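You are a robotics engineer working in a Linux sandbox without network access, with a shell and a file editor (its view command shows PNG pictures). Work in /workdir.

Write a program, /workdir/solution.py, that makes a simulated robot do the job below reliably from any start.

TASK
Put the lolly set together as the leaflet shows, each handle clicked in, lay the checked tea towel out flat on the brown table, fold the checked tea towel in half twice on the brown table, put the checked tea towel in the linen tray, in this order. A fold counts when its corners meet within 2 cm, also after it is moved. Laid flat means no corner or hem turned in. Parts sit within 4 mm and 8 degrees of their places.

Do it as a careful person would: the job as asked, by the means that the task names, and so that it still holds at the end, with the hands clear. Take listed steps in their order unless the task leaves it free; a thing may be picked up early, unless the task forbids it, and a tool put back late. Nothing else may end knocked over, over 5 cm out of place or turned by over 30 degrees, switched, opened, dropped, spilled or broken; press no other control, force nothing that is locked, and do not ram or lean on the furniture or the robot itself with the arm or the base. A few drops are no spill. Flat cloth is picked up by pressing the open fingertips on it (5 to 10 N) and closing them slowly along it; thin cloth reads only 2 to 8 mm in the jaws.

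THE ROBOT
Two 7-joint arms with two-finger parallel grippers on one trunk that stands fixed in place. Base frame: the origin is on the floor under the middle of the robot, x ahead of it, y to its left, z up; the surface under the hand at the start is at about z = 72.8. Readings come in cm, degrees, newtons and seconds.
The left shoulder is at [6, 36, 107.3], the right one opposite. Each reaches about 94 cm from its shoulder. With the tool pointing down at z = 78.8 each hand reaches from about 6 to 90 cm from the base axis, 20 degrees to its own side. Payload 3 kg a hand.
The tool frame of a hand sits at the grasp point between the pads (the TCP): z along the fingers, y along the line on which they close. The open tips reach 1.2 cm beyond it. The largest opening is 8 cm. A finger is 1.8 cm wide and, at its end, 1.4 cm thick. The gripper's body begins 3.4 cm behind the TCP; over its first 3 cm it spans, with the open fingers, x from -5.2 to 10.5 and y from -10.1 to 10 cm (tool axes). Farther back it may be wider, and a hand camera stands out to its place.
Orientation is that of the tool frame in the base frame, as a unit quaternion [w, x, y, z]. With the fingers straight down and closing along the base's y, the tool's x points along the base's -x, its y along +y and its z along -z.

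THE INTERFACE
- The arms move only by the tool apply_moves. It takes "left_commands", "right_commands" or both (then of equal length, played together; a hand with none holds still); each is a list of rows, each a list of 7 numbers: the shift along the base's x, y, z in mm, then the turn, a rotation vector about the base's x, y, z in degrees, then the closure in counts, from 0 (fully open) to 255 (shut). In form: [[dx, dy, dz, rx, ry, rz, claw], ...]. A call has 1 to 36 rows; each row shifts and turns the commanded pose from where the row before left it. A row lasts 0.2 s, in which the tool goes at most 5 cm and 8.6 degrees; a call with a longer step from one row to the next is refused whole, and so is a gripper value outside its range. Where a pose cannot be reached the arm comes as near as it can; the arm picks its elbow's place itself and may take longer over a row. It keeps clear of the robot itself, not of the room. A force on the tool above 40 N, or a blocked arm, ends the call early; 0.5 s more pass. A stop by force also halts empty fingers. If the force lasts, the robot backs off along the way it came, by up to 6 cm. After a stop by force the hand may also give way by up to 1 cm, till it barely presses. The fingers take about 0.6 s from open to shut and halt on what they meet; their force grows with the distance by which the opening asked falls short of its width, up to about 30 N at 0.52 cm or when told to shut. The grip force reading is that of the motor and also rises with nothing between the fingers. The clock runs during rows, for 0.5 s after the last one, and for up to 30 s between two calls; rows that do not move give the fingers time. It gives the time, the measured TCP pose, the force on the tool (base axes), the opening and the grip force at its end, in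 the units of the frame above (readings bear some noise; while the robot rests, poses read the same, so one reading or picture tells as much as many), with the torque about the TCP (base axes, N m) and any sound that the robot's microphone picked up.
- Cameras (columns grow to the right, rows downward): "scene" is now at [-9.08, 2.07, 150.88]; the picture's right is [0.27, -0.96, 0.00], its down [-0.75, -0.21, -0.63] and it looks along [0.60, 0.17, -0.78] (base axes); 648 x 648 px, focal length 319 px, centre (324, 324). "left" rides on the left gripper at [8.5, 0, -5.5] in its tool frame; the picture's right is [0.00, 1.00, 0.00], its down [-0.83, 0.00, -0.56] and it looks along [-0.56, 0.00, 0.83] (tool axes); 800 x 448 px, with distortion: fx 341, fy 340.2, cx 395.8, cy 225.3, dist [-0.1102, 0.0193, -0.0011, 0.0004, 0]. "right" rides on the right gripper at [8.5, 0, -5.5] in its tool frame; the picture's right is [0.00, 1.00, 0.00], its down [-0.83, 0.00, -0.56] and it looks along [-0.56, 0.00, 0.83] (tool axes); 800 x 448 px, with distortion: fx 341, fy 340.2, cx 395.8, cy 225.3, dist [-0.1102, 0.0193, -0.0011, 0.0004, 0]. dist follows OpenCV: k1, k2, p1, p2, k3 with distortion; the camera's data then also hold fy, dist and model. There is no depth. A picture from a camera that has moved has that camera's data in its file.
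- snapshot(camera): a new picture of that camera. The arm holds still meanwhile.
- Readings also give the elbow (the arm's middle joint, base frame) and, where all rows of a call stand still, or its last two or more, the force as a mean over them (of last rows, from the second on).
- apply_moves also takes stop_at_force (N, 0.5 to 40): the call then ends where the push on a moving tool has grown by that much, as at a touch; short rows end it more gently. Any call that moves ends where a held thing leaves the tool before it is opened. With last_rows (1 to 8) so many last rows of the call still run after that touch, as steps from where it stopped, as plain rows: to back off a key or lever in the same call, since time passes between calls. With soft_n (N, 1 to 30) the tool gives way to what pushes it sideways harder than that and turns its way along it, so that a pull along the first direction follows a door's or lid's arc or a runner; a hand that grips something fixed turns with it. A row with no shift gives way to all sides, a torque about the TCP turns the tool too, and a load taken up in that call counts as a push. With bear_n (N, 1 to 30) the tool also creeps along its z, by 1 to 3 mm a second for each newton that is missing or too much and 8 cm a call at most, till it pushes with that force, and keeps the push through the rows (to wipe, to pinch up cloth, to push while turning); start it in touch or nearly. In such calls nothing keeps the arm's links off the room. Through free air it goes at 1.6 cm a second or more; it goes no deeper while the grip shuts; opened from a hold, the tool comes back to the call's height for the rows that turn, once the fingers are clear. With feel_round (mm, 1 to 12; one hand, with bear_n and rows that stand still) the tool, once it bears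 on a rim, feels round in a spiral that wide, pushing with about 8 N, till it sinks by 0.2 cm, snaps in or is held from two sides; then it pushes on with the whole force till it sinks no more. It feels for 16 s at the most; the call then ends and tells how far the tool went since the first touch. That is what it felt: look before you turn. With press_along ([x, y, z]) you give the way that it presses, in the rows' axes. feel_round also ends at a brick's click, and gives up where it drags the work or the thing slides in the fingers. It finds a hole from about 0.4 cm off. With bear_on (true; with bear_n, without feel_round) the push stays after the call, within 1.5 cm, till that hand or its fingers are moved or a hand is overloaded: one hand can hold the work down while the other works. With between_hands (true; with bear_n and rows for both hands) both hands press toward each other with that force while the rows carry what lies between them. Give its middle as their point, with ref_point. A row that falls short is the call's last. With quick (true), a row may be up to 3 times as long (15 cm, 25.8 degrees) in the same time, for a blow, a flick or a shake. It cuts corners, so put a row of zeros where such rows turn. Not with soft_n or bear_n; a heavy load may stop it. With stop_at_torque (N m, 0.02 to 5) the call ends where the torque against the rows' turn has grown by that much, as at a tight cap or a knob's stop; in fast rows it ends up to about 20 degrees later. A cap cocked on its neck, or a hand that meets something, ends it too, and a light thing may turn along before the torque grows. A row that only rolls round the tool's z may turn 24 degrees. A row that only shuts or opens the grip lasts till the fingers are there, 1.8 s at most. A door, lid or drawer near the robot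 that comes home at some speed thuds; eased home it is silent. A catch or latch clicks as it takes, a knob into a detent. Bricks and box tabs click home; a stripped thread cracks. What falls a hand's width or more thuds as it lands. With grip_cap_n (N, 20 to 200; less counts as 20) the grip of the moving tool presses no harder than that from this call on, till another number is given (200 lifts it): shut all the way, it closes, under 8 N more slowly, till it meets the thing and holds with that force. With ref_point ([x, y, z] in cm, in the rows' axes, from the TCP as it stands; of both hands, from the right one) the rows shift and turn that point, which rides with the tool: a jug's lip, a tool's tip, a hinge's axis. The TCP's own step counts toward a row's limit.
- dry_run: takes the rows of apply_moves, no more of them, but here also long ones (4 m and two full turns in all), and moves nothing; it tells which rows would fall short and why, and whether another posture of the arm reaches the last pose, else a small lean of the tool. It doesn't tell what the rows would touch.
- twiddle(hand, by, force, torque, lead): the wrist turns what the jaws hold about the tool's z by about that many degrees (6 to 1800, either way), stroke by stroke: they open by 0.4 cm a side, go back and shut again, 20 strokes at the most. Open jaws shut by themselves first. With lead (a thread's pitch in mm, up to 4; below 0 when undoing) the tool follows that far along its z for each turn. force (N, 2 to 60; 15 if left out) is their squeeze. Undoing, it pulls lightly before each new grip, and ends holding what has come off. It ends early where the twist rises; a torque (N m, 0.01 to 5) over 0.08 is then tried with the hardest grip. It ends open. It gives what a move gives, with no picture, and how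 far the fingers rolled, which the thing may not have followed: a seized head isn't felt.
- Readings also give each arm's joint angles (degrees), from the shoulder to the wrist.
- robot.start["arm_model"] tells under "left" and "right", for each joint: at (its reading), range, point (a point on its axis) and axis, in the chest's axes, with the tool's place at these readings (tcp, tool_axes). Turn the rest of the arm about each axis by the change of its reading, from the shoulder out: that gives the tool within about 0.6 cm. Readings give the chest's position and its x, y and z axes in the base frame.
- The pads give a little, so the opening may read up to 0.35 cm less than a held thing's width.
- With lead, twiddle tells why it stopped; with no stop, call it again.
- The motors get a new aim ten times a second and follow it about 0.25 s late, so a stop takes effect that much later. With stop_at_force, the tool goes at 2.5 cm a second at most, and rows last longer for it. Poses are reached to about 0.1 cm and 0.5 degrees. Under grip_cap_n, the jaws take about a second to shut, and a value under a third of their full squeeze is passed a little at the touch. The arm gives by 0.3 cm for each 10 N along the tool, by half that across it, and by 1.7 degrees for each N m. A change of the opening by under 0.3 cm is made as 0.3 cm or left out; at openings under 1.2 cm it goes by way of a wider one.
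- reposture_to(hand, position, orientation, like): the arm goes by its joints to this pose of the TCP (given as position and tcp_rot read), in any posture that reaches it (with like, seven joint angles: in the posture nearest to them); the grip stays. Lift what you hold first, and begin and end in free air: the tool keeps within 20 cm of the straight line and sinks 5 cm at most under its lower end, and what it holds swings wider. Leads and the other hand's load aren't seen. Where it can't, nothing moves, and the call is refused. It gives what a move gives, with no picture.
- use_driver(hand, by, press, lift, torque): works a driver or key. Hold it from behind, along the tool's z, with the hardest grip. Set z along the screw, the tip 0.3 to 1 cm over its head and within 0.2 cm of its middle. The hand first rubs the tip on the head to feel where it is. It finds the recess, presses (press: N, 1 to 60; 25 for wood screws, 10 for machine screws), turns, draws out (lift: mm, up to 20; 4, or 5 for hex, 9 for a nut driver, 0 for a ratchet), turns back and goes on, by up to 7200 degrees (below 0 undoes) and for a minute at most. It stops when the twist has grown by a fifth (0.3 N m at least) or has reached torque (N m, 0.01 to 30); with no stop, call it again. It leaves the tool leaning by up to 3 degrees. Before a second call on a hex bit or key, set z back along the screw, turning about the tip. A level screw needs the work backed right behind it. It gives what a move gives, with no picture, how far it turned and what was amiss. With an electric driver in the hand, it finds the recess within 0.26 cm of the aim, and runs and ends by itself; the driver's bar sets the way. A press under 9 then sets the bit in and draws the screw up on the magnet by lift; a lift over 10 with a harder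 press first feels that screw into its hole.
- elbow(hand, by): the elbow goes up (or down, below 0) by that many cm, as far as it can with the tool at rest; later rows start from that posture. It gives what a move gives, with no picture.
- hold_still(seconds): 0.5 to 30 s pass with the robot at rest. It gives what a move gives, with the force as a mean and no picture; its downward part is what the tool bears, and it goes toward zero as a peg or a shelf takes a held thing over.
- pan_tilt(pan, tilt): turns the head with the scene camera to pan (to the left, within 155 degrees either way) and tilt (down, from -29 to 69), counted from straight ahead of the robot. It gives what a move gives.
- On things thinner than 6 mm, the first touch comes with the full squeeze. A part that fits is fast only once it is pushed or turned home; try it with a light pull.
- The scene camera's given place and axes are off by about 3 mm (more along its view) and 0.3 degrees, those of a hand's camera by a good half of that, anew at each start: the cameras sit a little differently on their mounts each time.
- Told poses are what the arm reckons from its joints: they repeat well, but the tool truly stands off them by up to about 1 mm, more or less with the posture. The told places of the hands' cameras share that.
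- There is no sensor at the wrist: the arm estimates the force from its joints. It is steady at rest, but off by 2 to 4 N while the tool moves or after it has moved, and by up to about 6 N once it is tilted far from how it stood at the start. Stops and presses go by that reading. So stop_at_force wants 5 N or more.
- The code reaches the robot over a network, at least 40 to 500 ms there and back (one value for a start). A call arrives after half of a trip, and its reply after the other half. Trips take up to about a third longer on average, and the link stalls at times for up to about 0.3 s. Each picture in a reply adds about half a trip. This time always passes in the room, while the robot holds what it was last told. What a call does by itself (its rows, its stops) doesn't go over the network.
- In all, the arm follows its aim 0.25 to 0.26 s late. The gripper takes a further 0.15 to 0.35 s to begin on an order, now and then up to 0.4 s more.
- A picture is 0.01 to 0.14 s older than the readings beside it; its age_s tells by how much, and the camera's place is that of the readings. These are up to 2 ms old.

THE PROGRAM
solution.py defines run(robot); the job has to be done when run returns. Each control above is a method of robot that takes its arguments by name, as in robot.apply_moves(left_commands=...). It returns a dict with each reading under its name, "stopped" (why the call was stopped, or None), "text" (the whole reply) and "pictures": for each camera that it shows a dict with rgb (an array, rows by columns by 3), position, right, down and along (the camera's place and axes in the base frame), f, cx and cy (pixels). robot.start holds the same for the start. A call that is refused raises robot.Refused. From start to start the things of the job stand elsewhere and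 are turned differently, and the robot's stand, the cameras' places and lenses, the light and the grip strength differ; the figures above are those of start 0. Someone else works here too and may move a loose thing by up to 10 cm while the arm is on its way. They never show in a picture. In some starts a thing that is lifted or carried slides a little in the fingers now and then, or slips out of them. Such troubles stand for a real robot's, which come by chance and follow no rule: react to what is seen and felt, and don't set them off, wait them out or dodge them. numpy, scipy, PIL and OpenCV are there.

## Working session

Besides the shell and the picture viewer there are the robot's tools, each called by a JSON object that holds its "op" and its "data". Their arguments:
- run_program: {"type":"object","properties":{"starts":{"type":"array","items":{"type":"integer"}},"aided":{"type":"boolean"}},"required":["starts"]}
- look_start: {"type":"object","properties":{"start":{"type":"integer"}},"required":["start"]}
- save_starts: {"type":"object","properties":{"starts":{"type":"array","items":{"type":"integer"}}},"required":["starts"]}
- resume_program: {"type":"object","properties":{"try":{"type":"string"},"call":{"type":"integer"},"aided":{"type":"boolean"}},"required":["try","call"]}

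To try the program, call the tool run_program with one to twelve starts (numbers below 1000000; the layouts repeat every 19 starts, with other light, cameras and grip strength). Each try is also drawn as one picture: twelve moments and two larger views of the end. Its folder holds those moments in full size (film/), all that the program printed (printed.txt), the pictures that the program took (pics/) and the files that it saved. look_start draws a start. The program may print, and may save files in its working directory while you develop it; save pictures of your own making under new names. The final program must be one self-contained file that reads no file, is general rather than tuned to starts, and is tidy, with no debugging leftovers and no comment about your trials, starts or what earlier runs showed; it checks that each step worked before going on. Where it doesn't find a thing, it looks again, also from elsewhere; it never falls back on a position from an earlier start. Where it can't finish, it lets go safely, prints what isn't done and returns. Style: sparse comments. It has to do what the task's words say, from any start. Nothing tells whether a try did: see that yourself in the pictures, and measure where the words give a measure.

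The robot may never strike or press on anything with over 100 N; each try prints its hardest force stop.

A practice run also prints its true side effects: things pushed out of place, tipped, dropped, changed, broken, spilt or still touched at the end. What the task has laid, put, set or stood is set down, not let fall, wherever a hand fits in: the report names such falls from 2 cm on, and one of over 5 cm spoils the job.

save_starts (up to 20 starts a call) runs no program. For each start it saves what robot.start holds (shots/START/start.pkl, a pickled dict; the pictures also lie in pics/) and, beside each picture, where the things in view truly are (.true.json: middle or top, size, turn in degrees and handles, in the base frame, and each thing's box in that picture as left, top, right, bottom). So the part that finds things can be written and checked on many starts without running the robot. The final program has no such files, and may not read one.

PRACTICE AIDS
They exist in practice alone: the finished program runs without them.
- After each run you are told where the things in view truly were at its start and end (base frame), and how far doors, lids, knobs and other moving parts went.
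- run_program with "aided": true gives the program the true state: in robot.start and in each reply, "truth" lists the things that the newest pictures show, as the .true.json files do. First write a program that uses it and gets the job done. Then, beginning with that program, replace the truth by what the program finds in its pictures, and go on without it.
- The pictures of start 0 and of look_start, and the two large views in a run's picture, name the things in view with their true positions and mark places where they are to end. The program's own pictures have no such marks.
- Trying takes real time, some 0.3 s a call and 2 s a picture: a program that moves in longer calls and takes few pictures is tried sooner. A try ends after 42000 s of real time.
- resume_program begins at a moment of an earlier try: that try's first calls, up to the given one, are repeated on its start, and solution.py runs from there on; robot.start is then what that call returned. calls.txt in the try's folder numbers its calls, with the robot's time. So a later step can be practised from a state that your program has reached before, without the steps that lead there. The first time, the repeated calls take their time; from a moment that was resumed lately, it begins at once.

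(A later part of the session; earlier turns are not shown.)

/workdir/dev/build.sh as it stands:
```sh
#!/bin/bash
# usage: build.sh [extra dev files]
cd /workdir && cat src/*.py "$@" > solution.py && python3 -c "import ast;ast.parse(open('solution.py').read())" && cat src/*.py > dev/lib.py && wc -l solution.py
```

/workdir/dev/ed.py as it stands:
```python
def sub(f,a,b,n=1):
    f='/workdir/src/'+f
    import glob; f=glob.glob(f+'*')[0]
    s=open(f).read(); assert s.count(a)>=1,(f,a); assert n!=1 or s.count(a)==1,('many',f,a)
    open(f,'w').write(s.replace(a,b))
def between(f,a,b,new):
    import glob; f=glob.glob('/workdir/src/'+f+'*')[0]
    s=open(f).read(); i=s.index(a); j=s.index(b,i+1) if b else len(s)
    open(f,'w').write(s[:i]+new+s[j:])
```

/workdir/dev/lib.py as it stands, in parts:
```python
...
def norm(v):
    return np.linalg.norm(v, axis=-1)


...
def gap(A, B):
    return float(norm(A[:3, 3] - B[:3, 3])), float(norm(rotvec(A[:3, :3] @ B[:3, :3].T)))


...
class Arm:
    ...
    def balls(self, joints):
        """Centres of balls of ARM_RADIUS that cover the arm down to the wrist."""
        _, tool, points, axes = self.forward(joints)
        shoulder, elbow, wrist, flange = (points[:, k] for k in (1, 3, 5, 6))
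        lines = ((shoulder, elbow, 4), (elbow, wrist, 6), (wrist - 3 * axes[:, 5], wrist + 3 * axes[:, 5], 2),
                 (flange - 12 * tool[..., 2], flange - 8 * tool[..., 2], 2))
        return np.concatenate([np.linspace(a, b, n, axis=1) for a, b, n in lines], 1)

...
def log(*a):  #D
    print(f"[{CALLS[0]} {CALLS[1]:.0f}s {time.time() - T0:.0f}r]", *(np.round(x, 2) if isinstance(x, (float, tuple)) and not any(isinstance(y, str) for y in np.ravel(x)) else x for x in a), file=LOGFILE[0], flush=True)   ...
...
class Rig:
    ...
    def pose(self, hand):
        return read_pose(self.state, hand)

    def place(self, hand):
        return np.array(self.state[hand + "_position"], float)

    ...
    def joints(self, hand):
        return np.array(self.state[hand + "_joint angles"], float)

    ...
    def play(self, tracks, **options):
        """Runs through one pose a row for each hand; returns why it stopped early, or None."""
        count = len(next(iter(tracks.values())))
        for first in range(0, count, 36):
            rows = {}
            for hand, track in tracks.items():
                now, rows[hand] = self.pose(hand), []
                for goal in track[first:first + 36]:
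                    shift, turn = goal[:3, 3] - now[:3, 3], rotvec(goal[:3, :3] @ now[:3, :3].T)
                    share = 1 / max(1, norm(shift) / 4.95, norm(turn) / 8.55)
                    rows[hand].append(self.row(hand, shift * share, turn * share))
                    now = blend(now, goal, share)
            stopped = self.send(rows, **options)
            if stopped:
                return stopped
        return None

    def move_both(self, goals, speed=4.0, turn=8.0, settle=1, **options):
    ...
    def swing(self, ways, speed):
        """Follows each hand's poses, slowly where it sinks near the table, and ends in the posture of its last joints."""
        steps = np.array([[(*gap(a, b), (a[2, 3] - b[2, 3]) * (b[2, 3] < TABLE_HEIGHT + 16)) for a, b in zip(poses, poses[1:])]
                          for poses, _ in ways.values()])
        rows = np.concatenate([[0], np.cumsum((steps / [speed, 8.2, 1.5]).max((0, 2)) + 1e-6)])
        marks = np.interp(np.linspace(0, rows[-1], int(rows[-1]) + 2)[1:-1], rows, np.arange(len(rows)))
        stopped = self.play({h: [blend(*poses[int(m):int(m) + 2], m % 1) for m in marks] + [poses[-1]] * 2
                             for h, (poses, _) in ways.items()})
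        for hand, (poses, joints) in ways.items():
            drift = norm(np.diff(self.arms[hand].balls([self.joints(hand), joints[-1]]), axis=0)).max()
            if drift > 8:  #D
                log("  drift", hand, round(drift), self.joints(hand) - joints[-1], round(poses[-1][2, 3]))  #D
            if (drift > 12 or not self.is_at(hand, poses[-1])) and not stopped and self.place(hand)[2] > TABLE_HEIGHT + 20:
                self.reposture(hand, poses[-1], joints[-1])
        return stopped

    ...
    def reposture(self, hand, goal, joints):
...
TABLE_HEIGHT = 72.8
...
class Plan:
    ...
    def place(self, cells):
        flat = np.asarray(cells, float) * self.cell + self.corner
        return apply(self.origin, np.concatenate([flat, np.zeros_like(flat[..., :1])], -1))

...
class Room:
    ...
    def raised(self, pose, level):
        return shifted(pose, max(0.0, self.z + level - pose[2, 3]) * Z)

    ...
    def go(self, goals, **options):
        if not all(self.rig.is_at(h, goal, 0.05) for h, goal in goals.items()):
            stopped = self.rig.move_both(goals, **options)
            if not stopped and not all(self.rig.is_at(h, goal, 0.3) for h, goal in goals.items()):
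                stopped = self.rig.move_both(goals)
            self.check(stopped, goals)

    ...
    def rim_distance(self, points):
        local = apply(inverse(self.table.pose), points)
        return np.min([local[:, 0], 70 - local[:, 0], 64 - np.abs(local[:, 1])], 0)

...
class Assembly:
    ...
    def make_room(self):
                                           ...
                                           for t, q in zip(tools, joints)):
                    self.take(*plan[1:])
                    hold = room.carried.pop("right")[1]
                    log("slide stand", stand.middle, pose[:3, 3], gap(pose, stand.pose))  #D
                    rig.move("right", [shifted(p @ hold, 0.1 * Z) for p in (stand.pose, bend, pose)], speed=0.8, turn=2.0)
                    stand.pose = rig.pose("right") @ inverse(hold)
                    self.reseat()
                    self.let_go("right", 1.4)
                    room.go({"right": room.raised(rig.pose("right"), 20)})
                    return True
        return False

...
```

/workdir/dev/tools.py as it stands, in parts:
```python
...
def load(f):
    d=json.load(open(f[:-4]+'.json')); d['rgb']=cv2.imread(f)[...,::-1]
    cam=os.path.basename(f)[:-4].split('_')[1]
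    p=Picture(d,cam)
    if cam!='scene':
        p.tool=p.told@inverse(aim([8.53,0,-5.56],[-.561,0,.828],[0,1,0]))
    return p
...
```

{"op": "run_program", "data": {"starts": [0,1,3,4,5,8,10,11,12,13,14,15], "aided": true}}

```text
start 0: the program crashed; ended at 2 s after 3 calls; force stops 0; side effects: none; picture: runs/028_start0/film.png
truly, at the start (base frame, cm): 
truly, at the end (base frame, cm): 
Traceback (most recent call last):
  File "solution.py", line 2026, in run
    room.park()
    ~~~~~~~~~^^
  File "solution.py", line 1130, in park
    self.travel({h: self.home(h) for h in hands})
    ~~~~~~~~~~~^^^^^^^^^^^^^^^^^^^^^^^^^^^^^^^^^^
  File "solution.py", line 1099, in travel
    free, ways = self.route(now, leg)
                 ~~~~~~~~~~^^^^^^^^^^
  File "solution.py", line 1066, in route
    for way in itertools.islice(self.ways(hand, now[hand], goals[hand]), 30):
               ~~~~~~~~~~~~~~~~^^^^^^^^^^^^^^^^^^^^^^^^^^^^^^^^^^^^^^^^^^^^^
  File "solution.py", line 1042, in ways
    risk = load[:, 2] + 0.7 * np.maximum(18 - self.rim_distance(load), 0)
                                              ~~~~~~~~~~~~~~~~~^^^^^^
  File "solution.py", line 1241, in rim_distance
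    local = apply(inverse(self.table.pose), points)
                          ^^^^^^^^^^^^^^^
AttributeError: 'NoneType' object has no attribute 'pose'

start 1: the program crashed; ended at 2 s after 3 calls; force stops 0; side effects: none; picture: runs/028_start1/film.png
truly, at the start (base frame, cm): 
truly, at the end (base frame, cm): 
Traceback (most recent call last):
  File "solution.py", line 2026, in run
    room.park()
    ~~~~~~~~~^^
  File "solution.py", line 1130, in park
    self.travel({h: self.home(h) for h in hands})
    ~~~~~~~~~~~^^^^^^^^^^^^^^^^^^^^^^^^^^^^^^^^^^
  File "solution.py", line 1099, in travel
    free, ways = self.route(now, leg)
                 ~~~~~~~~~~^^^^^^^^^^
  File "solution.py", line 1066, in route
    for way in itertools.islice(self.ways(hand, now[hand], goals[hand]), 30):
               ~~~~~~~~~~~~~~~~^^^^^^^^^^^^^^^^^^^^^^^^^^^^^^^^^^^^^^^^^^^^^
  File "solution.py", line 1042, in ways
    risk = load[:, 2] + 0.7 * np.maximum(18 - self.rim_distance(load), 0)
                                              ~~~~~~~~~~~~~~~~~^^^^^^
  File "solution.py", line 1241, in rim_distance
    local = apply(inverse(self.table.pose), points)
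                          ^^^^^^^^^^^^^^^
AttributeError: 'NoneType' object has no attribute 'pose'

start 3: the program crashed; ended at 3 s after 3 calls; force stops 0; side effects: none; picture: runs/028_start3/film.png
truly, at the start (base frame, cm): lolly stand middle [63.0, -27.6, 74.4], turned -85.0 degrees; filling funnel middle [51.0, -14.8, 75.0], turned -75.0 degrees; lolly mould middle [49.4, -27.3, 75.9], turned -84.0 degrees; lolly mould middle [51.5, -33.3, 75.9], turned -75.0 degrees; lolly mould middle [51.5, -40.9, 75.9], turned -77.0 degrees; lolly handle middle [61.5, -1.7, 73.9], turned 158.0 degrees; lolly handle middle [60.4, -46.4, 73.9], turned 132.0 degrees; lolly handle middle [71.0, -12.3, 73.9], turned -178.0 degrees; checked tea towel middle [54.2, 15.1, 74.5], its own corners [[47.0, 10.7, 73.2], [54.8, 3.4, 72.3], [64.9, 24.6, 72.3], [46.8, 21.0, 74.9]], 21% lying open; brown table top [71.8, 11.7, 72.3], turned -79.0 degrees; tray top [53.4, 56.0, 72.9], turned -96.0 degrees; drying block middle [75.9, -26.7, 73.8], turned -79.0 degrees
truly, at the end (base frame, cm): lolly stand middle [63.0, -27.6, 74.4], turned -85.0 degrees; filling funnel middle [51.0, -14.8, 75.0], turned -75.0 degrees; lolly mould middle [49.4, -27.3, 75.9], turned -84.0 degrees; lolly mould middle [51.5, -33.3, 75.9], turned -75.0 degrees; lolly mould middle [51.5, -40.9, 75.9], turned -77.0 degrees; lolly handle middle [61.5, -1.7, 73.9], turned 158.0 degrees; lolly handle middle [60.4, -46.4, 73.9], turned 132.0 degrees; lolly handle middle [71.0, -12.3, 73.9], turned -178.0 degrees; checked tea towel middle [54.2, 15.1, 74.5], its own corners [[47.0, 10.7, 73.2], [54.8, 3.4, 72.3], [64.9, 24.6, 72.3], [46.8, 21.0, 74.9]], 21% lying open; brown table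 top [71.8, 11.7, 72.3], turned -79.0 degrees; tray top [53.4, 56.0, 72.9], turned -96.0 degrees
Traceback (most recent call last):
  File "solution.py", line 2026, in run
    room.park()
    ~~~~~~~~~^^
  File "solution.py", line 1130, in park
    self.travel({h: self.home(h) for h in hands})
    ~~~~~~~~~~~^^^^^^^^^^^^^^^^^^^^^^^^^^^^^^^^^^
  File "solution.py", line 1099, in travel
    free, ways = self.route(now, leg)
                 ~~~~~~~~~~^^^^^^^^^^
  File "solution.py", line 1066, in route
    for way in itertools.islice(self.ways(hand, now[hand], goals[hand]), 30):
               ~~~~~~~~~~~~~~~~^^^^^^^^^^^^^^^^^^^^^^^^^^^^^^^^^^^^^^^^^^^^^
  File "solution.py", line 1042, in ways
    risk = load[:, 2] + 0.7 * np.maximum(18 - self.rim_distance(load), 0)
                                              ~~~~~~~~~~~~~~~~~^^^^^^
  File "solution.py", line 1241, in rim_distance
    local = apply(inverse(self.table.pose), points)
                          ^^^^^^^^^^^^^^^
AttributeError: 'NoneType' object has no attribute 'pose'

start 4: the program crashed; ended at 3 s after 3 calls; force stops 0; side effects: none; picture: runs/028_start4/film.png
truly, at the start (base frame, cm): 
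truly, at the end (base frame, cm): 
Traceback (most recent call last):
  File "solution.py", line 2026, in run
    room.park()
    ~~~~~~~~~^^
  File "solution.py", line 1130, in park
    self.travel({h: self.home(h) for h in hands})
    ~~~~~~~~~~~^^^^^^^^^^^^^^^^^^^^^^^^^^^^^^^^^^
  File "solution.py", line 1099, in travel
    free, ways = self.route(now, leg)
                 ~~~~~~~~~~^^^^^^^^^^
  File "solution.py", line 1066, in route
    for way in itertools.islice(self.ways(hand, now[hand], goals[hand]), 30):
               ~~~~~~~~~~~~~~~~^^^^^^^^^^^^^^^^^^^^^^^^^^^^^^^^^^^^^^^^^^^^^
  File "solution.py", line 1042, in ways
    risk = load[:, 2] + 0.7 * np.maximum(18 - self.rim_distance(load), 0)
                                              ~~~~~~~~~~~~~~~~~^^^^^^
  File "solution.py", line 1241, in rim_distance
    local = apply(inverse(self.table.pose), points)
                          ^^^^^^^^^^^^^^^
AttributeError: 'NoneType' object has no attribute 'pose'

start 5: the program crashed; ended at 2 s after 3 calls; force stops 0; side effects: none; picture: runs/028_start5/film.png
truly, at the start (base frame, cm): lolly stand middle [60.4, -19.5, 74.7], turned 81.0 degrees; filling funnel middle [35.9, -26.0, 75.3], turned -92.0 degrees; lolly mould middle [47.7, -21.2, 76.2], turned -92.0 degrees; lolly mould middle [43.5, -29.9, 76.2], turned -131.0 degrees; lolly mould middle [38.1, -48.9, 76.2], turned -92.0 degrees; lolly handle middle [42.8, -33.3, 74.2], turned -168.0 degrees; lolly handle middle [67.0, -39.0, 74.2], turned 25.0 degrees; lolly handle middle [59.2, -55.9, 74.2], turned 117.0 degrees; checked tea towel middle [52.1, 3.1, 74.8], its own corners [[42.5, 1.3, 72.7], [48.6, -10.2, 73.3], [64.3, 8.8, 72.7], [51.7, 16.6, 72.9]], 25% lying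 open; brown table top [66.9, -2.7, 72.6], turned -101.0 degrees; tray top [69.3, 44.1, 73.2], turned -117.0 degrees; drying block middle [56.3, -39.9, 74.1], turned -101.0 degrees; linen tray middle [69.3, 44.1, 74.4], turned -117.0 degrees; lolly set leaflet middle [83.8, -39.8, 85.9], turned -99.0 degrees
truly, at the end (base frame, cm): lolly stand middle [60.4, -19.5, 74.7], turned 81.0 degrees; filling funnel middle [35.9, -26.0, 75.3], turned -92.0 degrees; lolly mould middle [47.7, -21.2, 76.2], turned -92.0 degrees; lolly mould middle [43.5, -29.9, 76.2], turned -131.0 degrees; lolly mould middle [38.1, -48.9, 76.2], turned -92.0 degrees; lolly handle middle [42.8, -33.3, 74.2], turned -168.0 degrees; lolly handle middle [67.0, -39.0, 74.2], turned 25.0 degrees; lolly handle middle [59.2, -55.9, 74.2], turned 117.0 degrees; checked tea towel middle [52.1, 3.1, 74.8], its own corners [[42.5, 1.3, 72.7], [48.6, -10.2, 73.3], [64.3, 8.8, 72.7], [51.7, 16.6, 72.9]], 25% lying open; brown table top [66.9, -2.7, 72.6], turned -101.0 degrees; tray top [69.3, 44.1, 73.2], turned -117.0 degrees; drying block middle [56.3, -39.9, 74.1], turned -101.0 degrees
Traceback (most recent call last):
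  File "solution.py", line 2026, in run
    room.park()
    ~~~~~~~~~^^
  File "solution.py", line 1130, in park
    self.travel({h: self.home(h) for h in hands})
    ~~~~~~~~~~~^^^^^^^^^^^^^^^^^^^^^^^^^^^^^^^^^^
  File "solution.py", line 1099, in travel
    free, ways = self.route(now, leg)
                 ~~~~~~~~~~^^^^^^^^^^
  File "solution.py", line 1066, in route
    for way in itertools.islice(self.ways(hand, now[hand], goals[hand]), 30):
               ~~~~~~~~~~~~~~~~^^^^^^^^^^^^^^^^^^^^^^^^^^^^^^^^^^^^^^^^^^^^^
  File "solution.py", line 1042, in ways
    risk = load[:, 2] + 0.7 * np.maximum(18 - self.rim_distance(load), 0)
                                              ~~~~~~~~~~~~~~~~~^^^^^^
  File "solution.py", line 1241, in rim_distance
    local = apply(inverse(self.table.pose), points)
                          ^^^^^^^^^^^^^^^
AttributeError: 'NoneType' object has no attribute 'pose'

start 8: the program crashed; ended at 2 s after 3 calls; force stops 0; side effects: none; picture: runs/028_start8/film.png
truly, at the start (base frame, cm): 
truly, at the end (base frame, cm): 
Traceback (most recent call last):
  File "solution.py", line 2026, in run
    room.park()
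    ~~~~~~~~~^^
  File "solution.py", line 1130, in park
    self.travel({h: self.home(h) for h in hands})
    ~~~~~~~~~~~^^^^^^^^^^^^^^^^^^^^^^^^^^^^^^^^^^
  File "solution.py", line 1099, in travel
    free, ways = self.route(now, leg)
                 ~~~~~~~~~~^^^^^^^^^^
  File "solution.py", line 1066, in route
    for way in itertools.islice(self.ways(hand, now[hand], goals[hand]), 30):
               ~~~~~~~~~~~~~~~~^^^^^^^^^^^^^^^^^^^^^^^^^^^^^^^^^^^^^^^^^^^^^
  File "solution.py", line 1042, in ways
    risk = load[:, 2] + 0.7 * np.maximum(18 - self.rim_distance(load), 0)
                                              ~~~~~~~~~~~~~~~~~^^^^^^
  File "solution.py", line 1241, in rim_distance
    local = apply(inverse(self.table.pose), points)
                          ^^^^^^^^^^^^^^^
AttributeError: 'NoneType' object has no attribute 'pose'

start 10: the program crashed; ended at 2 s after 3 calls; force stops 0; side effects: none; picture: runs/028_start10/film.png
truly, at the start (base frame, cm): 
truly, at the end (base frame, cm): 
Traceback (most recent call last):
  File "solution.py", line 2026, in run
    room.park()
    ~~~~~~~~~^^
  File "solution.py", line 1130, in park
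    self.travel({h: self.home(h) for h in hands})
    ~~~~~~~~~~~^^^^^^^^^^^^^^^^^^^^^^^^^^^^^^^^^^
  File "solution.py", line 1099, in travel
    free, ways = self.route(now, leg)
                 ~~~~~~~~~~^^^^^^^^^^
  File "solution.py", line 1066, in route
    for way in itertools.islice(self.ways(hand, now[hand], goals[hand]), 30):
               ~~~~~~~~~~~~~~~~^^^^^^^^^^^^^^^^^^^^^^^^^^^^^^^^^^^^^^^^^^^^^
  File "solution.py", line 1042, in ways
    risk = load[:, 2] + 0.7 * np.maximum(18 - self.rim_distance(load), 0)
                                              ~~~~~~~~~~~~~~~~~^^^^^^
  File "solution.py", line 1241, in rim_distance
    local = apply(inverse(self.table.pose), points)
                          ^^^^^^^^^^^^^^^
AttributeError: 'NoneType' object has no attribute 'pose'

start 11: the program crashed; ended at 2 s after 3 calls; force stops 0; side effects: none; picture: runs/028_start11/film.png
truly, at the start (base frame, cm): 
truly, at the end (base frame, cm): 
Traceback (most recent call last):
  File "solution.py", line 2026, in run
    room.park()
    ~~~~~~~~~^^
  File "solution.py", line 1130, in park
    self.travel({h: self.home(h) for h in hands})
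    ~~~~~~~~~~~^^^^^^^^^^^^^^^^^^^^^^^^^^^^^^^^^^
  File "solution.py", line 1099, in travel
    free, ways = self.route(now, leg)
                 ~~~~~~~~~~^^^^^^^^^^
  File "solution.py", line 1066, in route
    for way in itertools.islice(self.ways(hand, now[hand], goals[hand]), 30):
               ~~~~~~~~~~~~~~~~^^^^^^^^^^^^^^^^^^^^^^^^^^^^^^^^^^^^^^^^^^^^^
  File "solution.py", line 1042, in ways
    risk = load[:, 2] + 0.7 * np.maximum(18 - self.rim_distance(load), 0)
                                              ~~~~~~~~~~~~~~~~~^^^^^^
  File "solution.py", line 1241, in rim_distance
    local = apply(inverse(self.table.pose), points)
                          ^^^^^^^^^^^^^^^
AttributeError: 'NoneType' object has no attribute 'pose'

start 12: the program crashed; ended at 3 s after 3 calls; force stops 0; side effects: none; picture: runs/028_start12/film.png
truly, at the start (base frame, cm): lolly stand middle [54.6, -48.9, 75.2], turned -92.0 degrees; filling funnel middle [46.9, -25.6, 75.8], turned -81.0 degrees; lolly mould middle [54.1, -29.7, 76.7], turned -94.0 degrees; lolly mould middle [42.5, -43.4, 76.7], turned -106.0 degrees; lolly mould middle [40.8, -54.7, 76.7], turned -67.0 degrees; lolly handle middle [49.8, -66.2, 74.7], turned 57.0 degrees; lolly handle middle [68.7, -27.7, 74.7], turned 33.0 degrees; lolly handle middle [71.2, -66.3, 74.7], turned -37.0 degrees; checked tea towel middle [65.9, -8.3, 75.2], its own corners [[58.9, -14.6, 73.2], [69.7, -19.7, 76.4], [72.1, 2.3, 73.2], [63.0, -4.1, 77.9]], 24% lying open; brown table top [78.6, -14.6, 73.1], turned -102.0 degrees; tray top [74.7, 31.3, 73.7], turned -121.0 degrees; drying block middle [67.5, -51.6, 74.6], turned -102.0 degrees; lolly set leaflet middle [93.2, -49.8, 86.3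], turned -103.0 degrees
truly, at the end (base frame, cm): lolly stand middle [54.6, -48.9, 75.2], turned -92.0 degrees; filling funnel middle [46.9, -25.6, 75.8], turned -81.0 degrees; lolly mould middle [54.1, -29.7, 76.7], turned -94.0 degrees; lolly mould middle [42.5, -43.4, 76.7], turned -106.0 degrees; lolly mould middle [40.8, -54.7, 76.7], turned -67.0 degrees; lolly handle middle [49.8, -66.2, 74.7], turned 57.0 degrees; lolly handle middle [68.7, -27.7, 74.7], turned 33.0 degrees; lolly handle middle [71.2, -66.3, 74.7], turned -37.0 degrees; checked tea towel middle [65.9, -8.3, 75.2], its own corners [[58.9, -14.6, 73.2], [69.7, -19.7, 76.4], [72.1, 2.3, 73.2], [63.0, -4.1, 77.9]], 24% lying open; brown table top [78.6, -14.6, 73.1], turned -102.0 degrees; tray top [74.7, 31.3, 73.7], turned -121.0 degrees; drying block middle [67.5, -51.6, 74.6], turned -102.0 degrees
Traceback (most recent call last):
  File "solution.py", line 2026, in run
    room.park()
    ~~~~~~~~~^^
  File "solution.py", line 1130, in park
    self.travel({h: self.home(h) for h in hands})
    ~~~~~~~~~~~^^^^^^^^^^^^^^^^^^^^^^^^^^^^^^^^^^
  File "solution.py", line 1099, in travel
    free, ways = self.route(now, leg)
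                 ~~~~~~~~~~^^^^^^^^^^
  File "solution.py", line 1066, in route
    for way in itertools.islice(self.ways(hand, now[hand], goals[hand]), 30):
               ~~~~~~~~~~~~~~~~^^^^^^^^^^^^^^^^^^^^^^^^^^^^^^^^^^^^^^^^^^^^^
  File "solution.py", line 1042, in ways
    risk = load[:, 2] + 0.7 * np.maximum(18 - self.rim_distance(load), 0)
                                              ~~~~~~~~~~~~~~~~~^^^^^^
  File "solution.py", line 1241, in rim_distance
    local = apply(inverse(self.table.pose), points)
                          ^^^^^^^^^^^^^^^
AttributeError: 'NoneType' object has no attribute 'pose'

start 13: the program crashed; ended at 2 s after 3 calls; force stops 0; side effects: none; picture: runs/028_start13/film.png
truly, at the start (base frame, cm): lolly stand middle [63.2, -24.7, 75.1], turned -84.0 degrees; filling funnel middle [46.2, -9.8, 75.7], turned -95.0 degrees; lolly mould middle [55.9, -9.8, 76.6], turned -90.0 degrees; lolly mould middle [51.9, -18.6, 76.6], turned -96.0 degrees; lolly mould middle [50.9, -37.4, 76.6], turned -78.0 degrees; lolly handle middle [54.1, 0.1, 74.6], turned 65.0 degrees; lolly handle middle [62.6, -42.0, 74.6], turned 114.0 degrees; lolly handle middle [68.7, -7.9, 74.6], turned 146.0 degrees; checked tea towel middle [65.1, 17.1, 75.1], its own corners [[56.9, 12.7, 73.1], [64.3, 4.2, 74.3], [75.3, 28.1, 73.1], [60.7, 28.8, 73.2]], 25% lying open; brown table top [74.2, 15.3, 73.0], turned -84.0 degrees; tray top [60.6, 60.0, 73.6], turned -95.0 degrees; drying block middle [75.0, -23.3, 74.5], turned -84.0 degrees; lolly set leaflet middle [95.6, -16.6, 86.2], turned -72.0 degrees
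truly, at the end (base frame, cm): lolly stand middle [63.2, -24.7, 75.1], turned -84.0 degrees; filling funnel middle [46.2, -9.8, 75.7], turned -95.0 degrees; lolly mould middle [55.9, -9.8, 76.6], turned -90.0 degrees; lolly mould middle [51.9, -18.6, 76.6], turned -96.0 degrees; lolly mould middle [50.9, -37.4, 76.6], turned -78.0 degrees; lolly handle middle [54.1, 0.1, 74.6], turned 65.0 degrees; lolly handle middle [62.6, -42.0, 74.6], turned 114.0 degrees; lolly handle middle [68.7, -7.9, 74.6], turned 146.0 degrees; checked tea towel middle [65.1, 17.1, 75.1], its own corners [[56.9, 12.7, 73.1], [64.3, 4.2, 74.3], [75.3, 28.1, 73.1], [60.7, 28.8, 73.2]], 25% lying open; brown table top [74.2, 15.3, 73.0], turned -84.0 degrees; tray top [60.6, 60.0, 73.6], turned -95.0 degrees; drying block middle [75.0, -23.3, 74.5], turned -84.0 degrees
Traceback (most recent call last):
  File "solution.py", line 2026, in run
    room.park()
    ~~~~~~~~~^^
  File "solution.py", line 1130, in park
    self.travel({h: self.home(h) for h in hands})
    ~~~~~~~~~~~^^^^^^^^^^^^^^^^^^^^^^^^^^^^^^^^^^
  File "solution.py", line 1099, in travel
    free, ways = self.route(now, leg)
                 ~~~~~~~~~~^^^^^^^^^^
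  File "solution.py", line 1066, in route
    for way in itertools.islice(self.ways(hand, now[hand], goals[hand]), 30):
               ~~~~~~~~~~~~~~~~^^^^^^^^^^^^^^^^^^^^^^^^^^^^^^^^^^^^^^^^^^^^^
  File "solution.py", line 1042, in ways
    risk = load[:, 2] + 0.7 * np.maximum(18 - self.rim_distance(load), 0)
                                              ~~~~~~~~~~~~~~~~~^^^^^^
  File "solution.py", line 1241, in rim_distance
    local = apply(inverse(self.table.pose), points)
                          ^^^^^^^^^^^^^^^
AttributeError: 'NoneType' object has no attribute 'pose'

start 14: the program crashed; ended at 2 s after 3 calls; force stops 0; side effects: none; picture: runs/028_start14/film.png
truly, at the start (base frame, cm): lolly stand middle [58.5, -27.6, 74.7], turned -8.0 degrees; filling funnel middle [40.2, -34.3, 75.3], turned -103.0 degrees; lolly mould middle [39.8, -43.5, 76.2], turned -91.0 degrees; lolly mould middle [40.8, -50.5, 76.2], turned -103.0 degrees; lolly mould middle [39.1, -59.0, 76.2], turned -77.0 degrees; lolly handle middle [49.8, -37.2, 74.2], turned 17.0 degrees; lolly handle middle [48.4, -57.4, 74.2], turned 69.0 degrees; lolly handle middle [63.2, -71.5, 74.2], turned -68.0 degrees; checked tea towel middle [69.2, -8.4, 74.7], its own corners [[61.9, -11.6, 72.7], [72.9, -20.6, 73.9], [77.8, 1.1, 72.8], [65.4, -0.4, 77.3]], 22% lying open; brown table top [75.1, -16.3, 72.6], turned -101.0 degrees; tray top [73.9, 26.3, 73.2], turned -111.0 degrees; drying block middle [64.2, -53.3, 74.1], turned -101.0 degrees
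truly, at the end (base frame, cm): lolly stand middle [58.5, -27.6, 74.7], turned -8.0 degrees; filling funnel middle [40.2, -34.3, 75.3], turned -103.0 degrees; lolly mould middle [39.8, -43.5, 76.2], turned -91.0 degrees; lolly mould middle [40.8, -50.5, 76.2], turned -103.0 degrees; lolly mould middle [39.1, -59.0, 76.2], turned -77.0 degrees; lolly handle middle [49.8, -37.2, 74.2], turned 17.0 degrees; lolly handle middle [48.4, -57.4, 74.2], turned 69.0 degrees; lolly handle middle [63.2, -71.5, 74.2], turned -68.0 degrees; checked tea towel middle [69.2, -8.4, 74.7], its own corners [[61.9, -11.6, 72.7], [72.9, -20.6, 73.9], [77.8, 1.1, 72.8], [65.4, -0.4, 77.3]], 22% lying open; brown table top [75.1, -16.3, 72.6], turned -101.0 degrees; tray top [73.9, 26.3, 73.2], turned -111.0 degrees
Traceback (most recent call last):
  File "solution.py", line 2026, in run
    room.park()
    ~~~~~~~~~^^
  File "solution.py", line 1130, in park
    self.travel({h: self.home(h) for h in hands})
    ~~~~~~~~~~~^^^^^^^^^^^^^^^^^^^^^^^^^^^^^^^^^^
  File "solution.py", line 1099, in travel
    free, ways = self.route(now, leg)
                 ~~~~~~~~~~^^^^^^^^^^
  File "solution.py", line 1066, in route
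    for way in itertools.islice(self.ways(hand, now[hand], goals[hand]), 30):
               ~~~~~~~~~~~~~~~~^^^^^^^^^^^^^^^^^^^^^^^^^^^^^^^^^^^^^^^^^^^^^
  File "solution.py", line 1042, in ways
    risk = load[:, 2] + 0.7 * np.maximum(18 - self.rim_distance(load), 0)
                                              ~~~~~~~~~~~~~~~~~^^^^^^
  File "solution.py", line 1241, in rim_distance
    local = apply(inverse(self.table.pose), points)
                          ^^^^^^^^^^^^^^^
AttributeError: 'NoneType' object has no attribute 'pose'

start 15: the program crashed; ended at 2 s after 3 calls; force stops 0; side effects: none; picture: runs/028_start15/film.png
truly, at the start (base frame, cm): lolly stand middle [54.6, -35.0, 74.9], turned -114.0 degrees; filling funnel middle [45.9, -16.1, 75.5], turned -112.0 degrees; lolly mould middle [44.5, -30.6, 76.4], turned -105.0 degrees; lolly mould middle [48.0, -49.8, 76.4], turned -118.0 degrees; lolly mould middle [39.8, -34.5, 76.4], turned -111.0 degrees; lolly handle middle [60.7, -20.6, 74.4], turned 177.0 degrees; lolly handle middle [74.2, -28.6, 74.4], turned 101.0 degrees; lolly handle middle [63.5, -58.3, 74.4], turned -44.0 degrees; checked tea towel middle [72.4, 1.5, 74.9], its own corners [[65.0, -5.5, 72.9], [76.4, -12.1, 76.0], [79.9, 12.8, 72.9], [65.2, 17.0, 72.9]], 29% lying open; brown table top [78.0, -6.4, 72.8], turned -103.0 degrees; tray top [72.7, 34.8, 73.4], turned -88.0 degrees; linen tray middle [72.7, 34.8, 74.5], turned -88.0 degrees; drying block middle [65.8, -43.1, 74.3], turned -103.0 degrees
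truly, at the end (base frame, cm): lolly stand middle [54.6, -35.0, 74.9], turned -114.0 degrees; filling funnel middle [45.9, -16.1, 75.5], turned -112.0 degrees; lolly mould middle [44.5, -30.6, 76.4], turned -105.0 degrees; lolly mould middle [48.0, -49.8, 76.4], turned -118.0 degrees; lolly mould middle [39.8, -34.5, 76.4], turned -111.0 degrees; lolly handle middle [60.7, -20.6, 74.4], turned 177.0 degrees; lolly handle middle [74.2, -28.6, 74.4], turned 101.0 degrees; lolly handle middle [63.5, -58.3, 74.4], turned -44.0 degrees; checked tea towel middle [72.4, 1.5, 74.9], its own corners [[65.0, -5.5, 72.9], [76.4, -12.1, 76.0], [79.9, 12.8, 72.9], [65.2, 17.0, 72.9]], 29% lying open; brown table top [78.0, -6.4, 72.8], turned -103.0 degrees; tray top [72.7, 34.8, 73.4], turned -88.0 degrees
Traceback (most recent call last):
  File "solution.py", line 2026, in run
    room.park()
    ~~~~~~~~~^^
  File "solution.py", line 1130, in park
    self.travel({h: self.home(h) for h in hands})
    ~~~~~~~~~~~^^^^^^^^^^^^^^^^^^^^^^^^^^^^^^^^^^
  File "solution.py", line 1099, in travel
    free, ways = self.route(now, leg)
                 ~~~~~~~~~~^^^^^^^^^^
  File "solution.py", line 1066, in route
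    for way in itertools.islice(self.ways(hand, now[hand], goals[hand]), 30):
               ~~~~~~~~~~~~~~~~^^^^^^^^^^^^^^^^^^^^^^^^^^^^^^^^^^^^^^^^^^^^^
  File "solution.py", line 1042, in ways
    risk = load[:, 2] + 0.7 * np.maximum(18 - self.rim_distance(load), 0)
                                              ~~~~~~~~~~~~~~~~~^^^^^^
  File "solution.py", line 1241, in rim_distance
    local = apply(inverse(self.table.pose), points)
                          ^^^^^^^^^^^^^^^
AttributeError: 'NoneType' object has no attribute 'pose'
```

```bash
cd /workdir/dev; cat > /tmp/e.py <<'EOF'
from ed import *
sub('18','''risk = load[:, 2] + 0.7 * np.maximum(18 - self.rim_distance(load), 0)''','''risk = load[:, 2] + (0.7 * np.maximum(18 - self.rim_distance(load), 0) if hand in self.carried else 0)''')
open('/workdir/src/95_dev.py','w').write('''

_run = run  #D
def run(robot):  #D
    import traceback  #D
    try: _run(robot)  #D
    except Exception as e: log(traceback.format_exc()); print("EXC", repr(e)[:80])  #D
''')
EOF
PYTHONPATH=. python3 /tmp/e.py; ./build.sh
```

```text
2041 solution.py
```

{"op": "run_program", "data": {"starts": [4,8], "aided": true}}

```text
start 4: the program ran to its end; ended at 784 s after 326 calls; force stops 0; side effects: none; picture: runs/029_start4/film.png
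truly, at the start (base frame, cm): 
truly, at the end (base frame, cm): lolly stand middle [41.5, -45.8, 74.3], turned 129.0 degrees; filling funnel middle [38.7, -48.1, 76.5], turned -42.0 degrees; lolly mould middle [42.8, -44.8, 76.6], turned -51.0 degrees; lolly mould middle [39.2, -40.4, 76.6], turned -51.0 degrees; lolly mould middle [46.3, -49.1, 76.6], turned 129.0 degrees; lolly handle middle [42.8, -44.8, 79.5], turned -51.0 degrees; lolly handle middle [46.3, -49.1, 79.5], turned -51.0 degrees; lolly handle middle [39.2, -40.4, 79.5], turned -50.0 degrees; checked tea towel middle [59.9, 13.1, 74.5], its own corners [[51.0, 12.6, 72.3], [52.0, 2.7, 72.3], [72.4, 14.6, 72.3], [57.8, 23.9, 72.3]], 25% lying open; brown table top [72.4, -1.0, 72.2], turned -103.0 degrees; tray top [69.7, 38.3, 72.8], turned -91.0 degrees
Lolly set: a handle has to be put down where there is more room; looking again.
Lolly set: a hand did not get to its goal; looking again.

start 8: the program ran to its end; ended at 683 s after 321 calls; force stops 0; side effects: none; picture: runs/029_start8/film.png
truly, at the start (base frame, cm): 
truly, at the end (base frame, cm): lolly stand middle [55.1, -48.9, 74.4], turned 75.0 degrees; filling funnel middle [51.4, -47.8, 76.6], turned 91.0 degrees; lolly mould middle [56.6, -49.3, 76.7], turned 75.0 degrees; lolly mould middle [55.2, -54.8, 76.7], turned 75.0 degrees; lolly mould middle [58.1, -44.0, 76.7], turned 75.0 degrees; lolly handle middle [56.6, -49.3, 79.6], turned 75.0 degrees; lolly handle middle [58.1, -44.0, 79.6], turned 75.0 degrees; lolly handle middle [55.2, -54.8, 79.6], turned 75.0 degrees; checked tea towel middle [54.7, 3.4, 74.6], its own corners [[45.4, -1.2, 72.3], [55.3, -9.4, 72.5], [60.7, 13.0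, 72.4], [46.0, 9.1, 72.8]], 21% lying open; brown table top [71.0, -3.6, 72.3], turned -90.0 degrees; tray top [59.5, 40.0, 72.9], turned -94.0 degrees
Lolly set: the mould has slid too far in the right hand; looking again.
```

View /workdir/runs/029_start4/film.png

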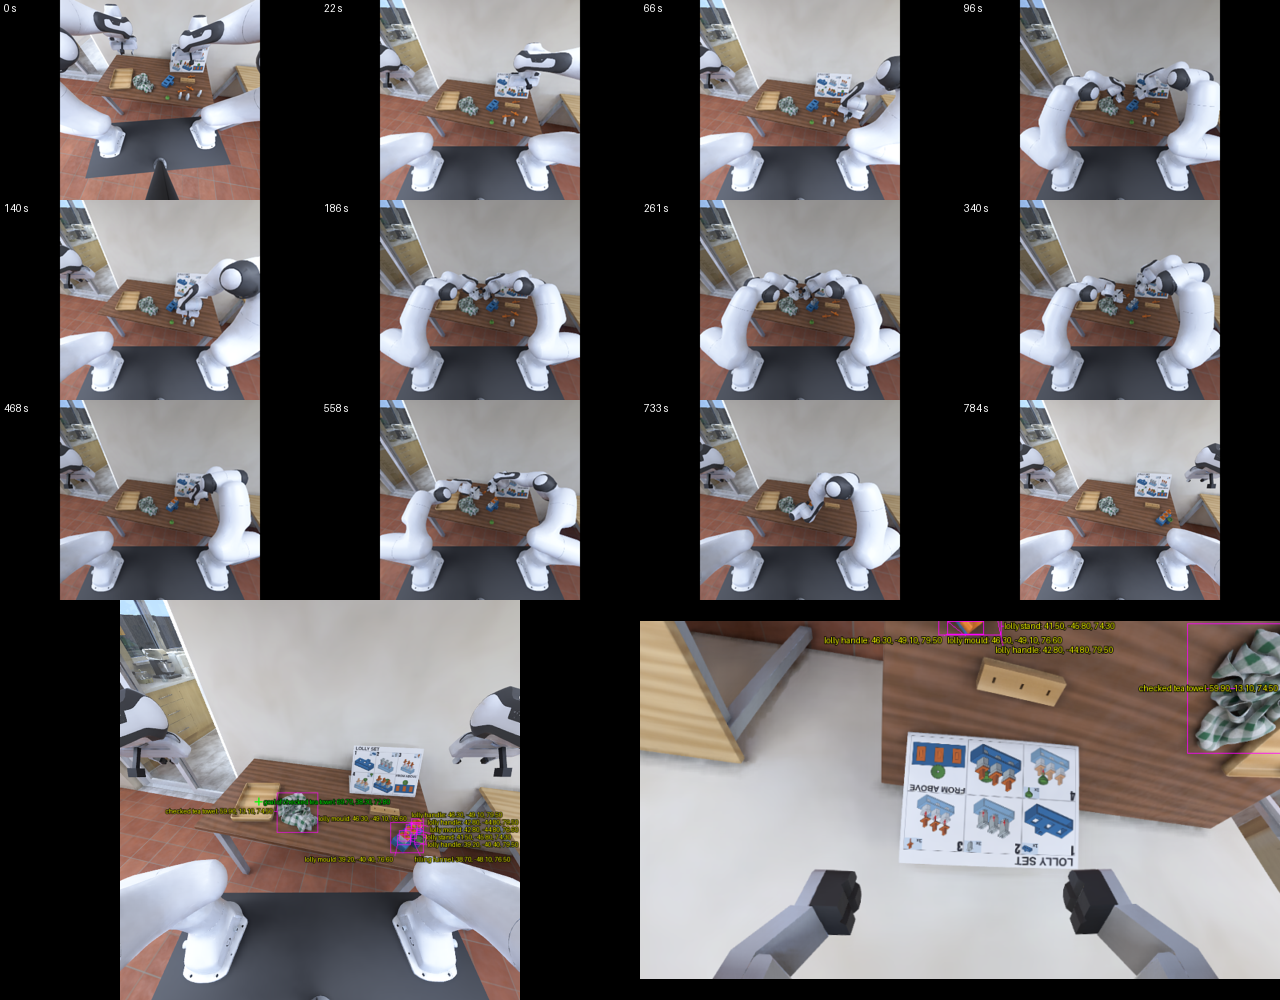

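```bash
cd /workdir/runs; for s in 4 8; do echo == $s; grep -E "TROUBLE|drift|travel|lean|room|slide|stock" 029_start$s/log.txt | cut -c1-190; done; grep -B22 "did not get to its goal" 029_start4/log.txt | grep -vE "^(chest|head|left_(wr|gr|fi|el)|right_(wr|gr|fi|el))" | cut -c1-400
```

```text
== 4
[23 44s 34r] stock [] s[ 59.7 -16.2]0 b[ 60.6 -37.9]0 f[ 39.2 -11.9]180 h[ 49.5 -37.8]106 h[ 46.  -28.1]106 h[ 66.6 -44.2]106 m[ 37.2 -31.9]180 m[ 39.4 -24.8]180 m[ 40.4 -45.3]180 72.21
[120 273s 265r]   drift right 8 [ 36.67   5.11 -36.16  -0.88  26.18   2.98 -18.63] 86
[120 273s 265r]   drift left 10 [ 24.68  -3.23 -18.82   0.08 -18.52   0.05  15.42] 120
[130 294s 283r]   drift right 9 [ 64.49  10.39 -62.75  -2.88  20.34  13.11 -13.47] 83
[138 317s 301r]   drift right 11 [ 36.82   6.95 -38.32  -1.53  15.86  18.07  -6.24] 79
[146 330s 315r] travel ['left', 'right'] 1.1 [['left', 'right']]
[156 359s 348r]   drift right 12 [ 44.58  10.85 -48.29  -1.8   35.     6.73 -22.63] 89
[165 379s 371r]   drift right 12 [ 64.53  11.69 -58.8    0.74  37.    -2.5  -26.51] 83
[205 470s 460r] TROUBLE a handle has to be put down where there is more room
[213 491s 474r]   drift right 14 [ 33.46  -5.65 -25.02  -0.61 -25.6    2.14  21.27] 120
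[222 504s 484r] stock [4, 3, 2, 1, 0] s[ 59.8 -16.1]0 b[ 60.6 -37.9]0 f[ 39.2 -11.9]180 h[ 46.  -31.5]106 72.21
[222 504s 484r]   lean 4 1.34
[222 504s 484r]   lean 3 0.81
[222 504s 484r]   lean 2 1.59
[241 556s 529r]   drift right 14 [-36.89  14.71  49.17   3.25 -47.6  -12.35  24.2 ] 92
[300 718s 700r] stock [6, 5, 4, 3, 2, 1, 0] s[ 59.8 -16.1]0 b[ 60.6 -37.9]0 72.21
[300 718s 700r]   lean 5 1.35
[300 718s 700r]   lean 4 1.31
[300 718s 700r]   lean 3 0.76
[300 718s 701r] room -0.99
[306 738s 716r] slide stand [ 59.83 -16.14  74.34] [ 42.84 -44.83  72.21] [34.94 11.91]
[312 757s 746r] TROUBLE a hand did not get to its goal
[316 766s 751r]   drift right 17 [ 39.76  -8.25 -29.32  -0.91 -30.7    3.54  25.67] 120
[325 780s 761r] stock [6, 5, 4, 3, 2, 1, 0] s[ 41.5 -45.8]0 b[ 60.6 -37.9]0 72.21
[325 780s 761r]   lean 5 0.9
[325 780s 761r]   lean 4 0.66
[325 780s 761r]   lean 3 0.76
[325 780s 761r] room 11.83
== 8
[4 5s 5r]   drift left 8 [ 21.17  -2.32 -15.93   0.01 -15.66  -0.1   12.92] 121
[23 37s 32r] stock [] s[ 55.1 -26.9]0 b[ 67.3 -42.2]0 f[ 41.1 -20. ]180 h[ 49.3 -52.1]106 h[ 55.2 -43. ]106 h[ 59.9 -61.1]106 m[ 42.8 -35. ]180 m[ 45.6 -42.4]180 m[ 40.2 -52. ]180 72.19
[24 47s 39r]   drift left 8 [ 21.04  -2.19 -16.12  -0.1  -15.82  -0.13  12.93] 120
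[31 65s 55r]   drift right 13 [-35.38  10.91  38.79   3.56 -38.26 -17.73  19.85] 80
[34 67s 59r] TROUBLE the mould has slid too far in the right hand
[50 98s 89r] stock [] s[ 55.1 -26.9]0 b[ 67.3 -42.2]0 f[ 41.1 -20. ]180 h[ 49.3 -52.1]106 h[ 55.3 -43. ]106 h[ 59.9 -61.1]106 m[ 68.4 -10.5]180 m[ 42.9 -34.9]180 m[ 40.2 -52. ]180 72.19
[58 126s 112r]   drift right 12 [-31.6    8.29  33.58   3.19 -43.11  -9.75  25.83] 80
[111 231s 217r]   drift left 11 [ 26.74  -3.59 -20.22  -0.3  -20.12   0.77  16.73] 120
[138 286s 271r]   drift right 11 [-40.08   9.89  44.18   2.65 -28.36 -14.15  15.52] 89
[147 304s 290r]   drift left 14 [ 35.14  -6.59 -26.22  -0.4  -27.22   1.97  22.43] 120
[175 362s 344r]   drift right 17 [-45.9   19.58  53.35   3.86 -45.09 -22.71  22.9 ] 87
[210 436s 419r]   drift right 22 [-51.43  27.71  59.85   4.34 -60.44 -24.74  32.9 ] 87
[219 453s 438r]   drift right 9 [-57.17   8.63  56.    -0.99 -26.56   3.34  18.66] 89
[245 508s 488r]   drift right 23 [-53.39  31.07  62.05   4.76 -66.8  -25.43  36.7 ] 87
[254 526s 507r]   drift right 12 [-57.68  12.76  57.7   -2.17 -34.14   6.8   23.47] 89
[263 567s 558r]   drift right 8 [-32.67   4.57  33.    -1.46 -14.06   8.94   9.95] 81
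[279 604s 601r]   drift right 11 [-30.43   9.67  39.54   3.06 -35.22 -14.27  16.22] 89
[303 642s 637r] stock [6, 5, 4, 3, 2, 1, 0] s[ 55.2 -26.9]0 b[ 67.3 -42.3]0 72.19
[303 642s 637r]   lean 5 0.42
[303 642s 637r]   lean 4 0.72
[303 642s 637r]   lean 3 1.11
[303 642s 638r] room -0.99
[309 656s 648r] slide stand [ 55.02 -26.96  74.3 ] [ 56.7  -49.38  72.19] [21.97  0.27]
[319 677s 670r] stock [6, 5, 4, 3, 2, 1, 0] s[ 55.1 -49.1]0 b[ 67.3 -42.2]0 72.19
[319 677s 670r]   lean 5 0.62
[319 677s 670r]   lean 4 0.25
[319 677s 670r]   lean 3 0.88
[319 677s 670r] room 13.39
[320 681s 672r]   drift right 14 [ 33.46  -5.84 -25.02  -0.37 -25.63   1.79  21.32] 120
[312 757s 746r] clock: 757.1
left_position: [42.04, 49.95, 120.18]
left_tcp_rot: [0.172, 0.001, 0.985, 0.002]
left_joint angles: [-16.5, -43.2, -6.1, 143.8, 3.2, 60.7, -22.8]
right_position: [32.87, -32.5, 86.23]
right_tcp_rot: [0.219, 0.774, -0.367, 0.468]
right_joint angles: [43.0, -5.0, -3.8, 173.8, -84.5, 63.1, -12.4]
right hand out of reach, approached as far as the arm can: row 1 (row 1: joint 4 at its end (1 is at the shoulder); short by 3.0 cm and 0.0 degrees)
right joints allow a turn about the tool's z of: [130.0, -190.0]
[312 757s 746r] TROUBLE a hand did not get to its goal
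```

```bash
cd /workdir/dev; cat > /tmp/e.py <<'EOF'
from ed import *
sub('22','''                    room.go({"right": room.raised(rig.pose("right"), 20)})
''','')
between('05','''            drift = norm(np.diff''','''        return stopped

    def is_at''','''            drift = np.diff(self.arms[hand].balls([self.joints(hand), joints[-1]]), axis=0)[0]
            if not stopped and (norm(drift).max() > 9 or not self.is_at(hand, poses[-1])):
                if self.place(hand)[2] > TABLE_HEIGHT + 20:
                    self.reposture(hand, poses[-1], joints[-1])
                elif drift[3, 2] > 1:
                    self.state = self.robot.elbow(hand=hand, by=float(drift[3, 2]))
                    log("  elbow", hand, drift[3], np.diff(self.arms[hand].balls([self.joints(hand), joints[-1]]), axis=0)[0][3], gap(self.pose(hand), poses[-1]))  #D
''')
EOF
PYTHONPATH=. python3 /tmp/e.py; ./build.sh; grep -B8 -A3 "slid too far" ../runs/029_start8/log.txt | cut -c1-200
```

```text
2042 solution.py
[24 47s 39r]   drift left 8 [ 21.04  -2.19 -16.12  -0.1  -15.82  -0.13  12.93] 120
[25 47s 40r]   pick look 0.76 [-0.    0.01 -0.01]
[27 51s 42r]   pick look 0.74 [-0.36  0.07 -0.01]
[29 55s 45r]   closed right 1.96 2.0 [ 0.2 -0.1  1.8]
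[30 57s 47r]   meet right 0.49 [ 66.   -12.     6.25] rim 31 [0.  1.3 4.5] [-0. -1.  0.]
[30 57s 47r]     high right 7.3 9.5
[31 65s 55r]   drift right 13 [-35.38  10.91  38.79   3.56 -38.26 -17.73  19.85] 80
[34 67s 59r]   watch right 0.88 [ 0.62  0.08 -0.25] [ 0.21 -8.39 -1.25] [0 0 0]
[34 67s 59r] TROUBLE the mould has slid too far in the right hand
[36 70s 62r]     high right 6.6 6.8
[39 82s 74r]   put down right [68.05 -9.42 77.34] [68.03 -9.48 77.82] [-0.   -0.14 -0.99]
[50 98s 89r] stock [] s[ 55.1 -26.9]0 b[ 67.3 -42.2]0 f[ 41.1 -20. ]180 h[ 49.3 -52.1]106 h[ 55.3 -43. ]106 h[ 59.9 -61.1]106 m[ 68.4 -10.5]180 m[ 42.9 -34.9]180 m[ 40.2 -52. ]180 72.19
```

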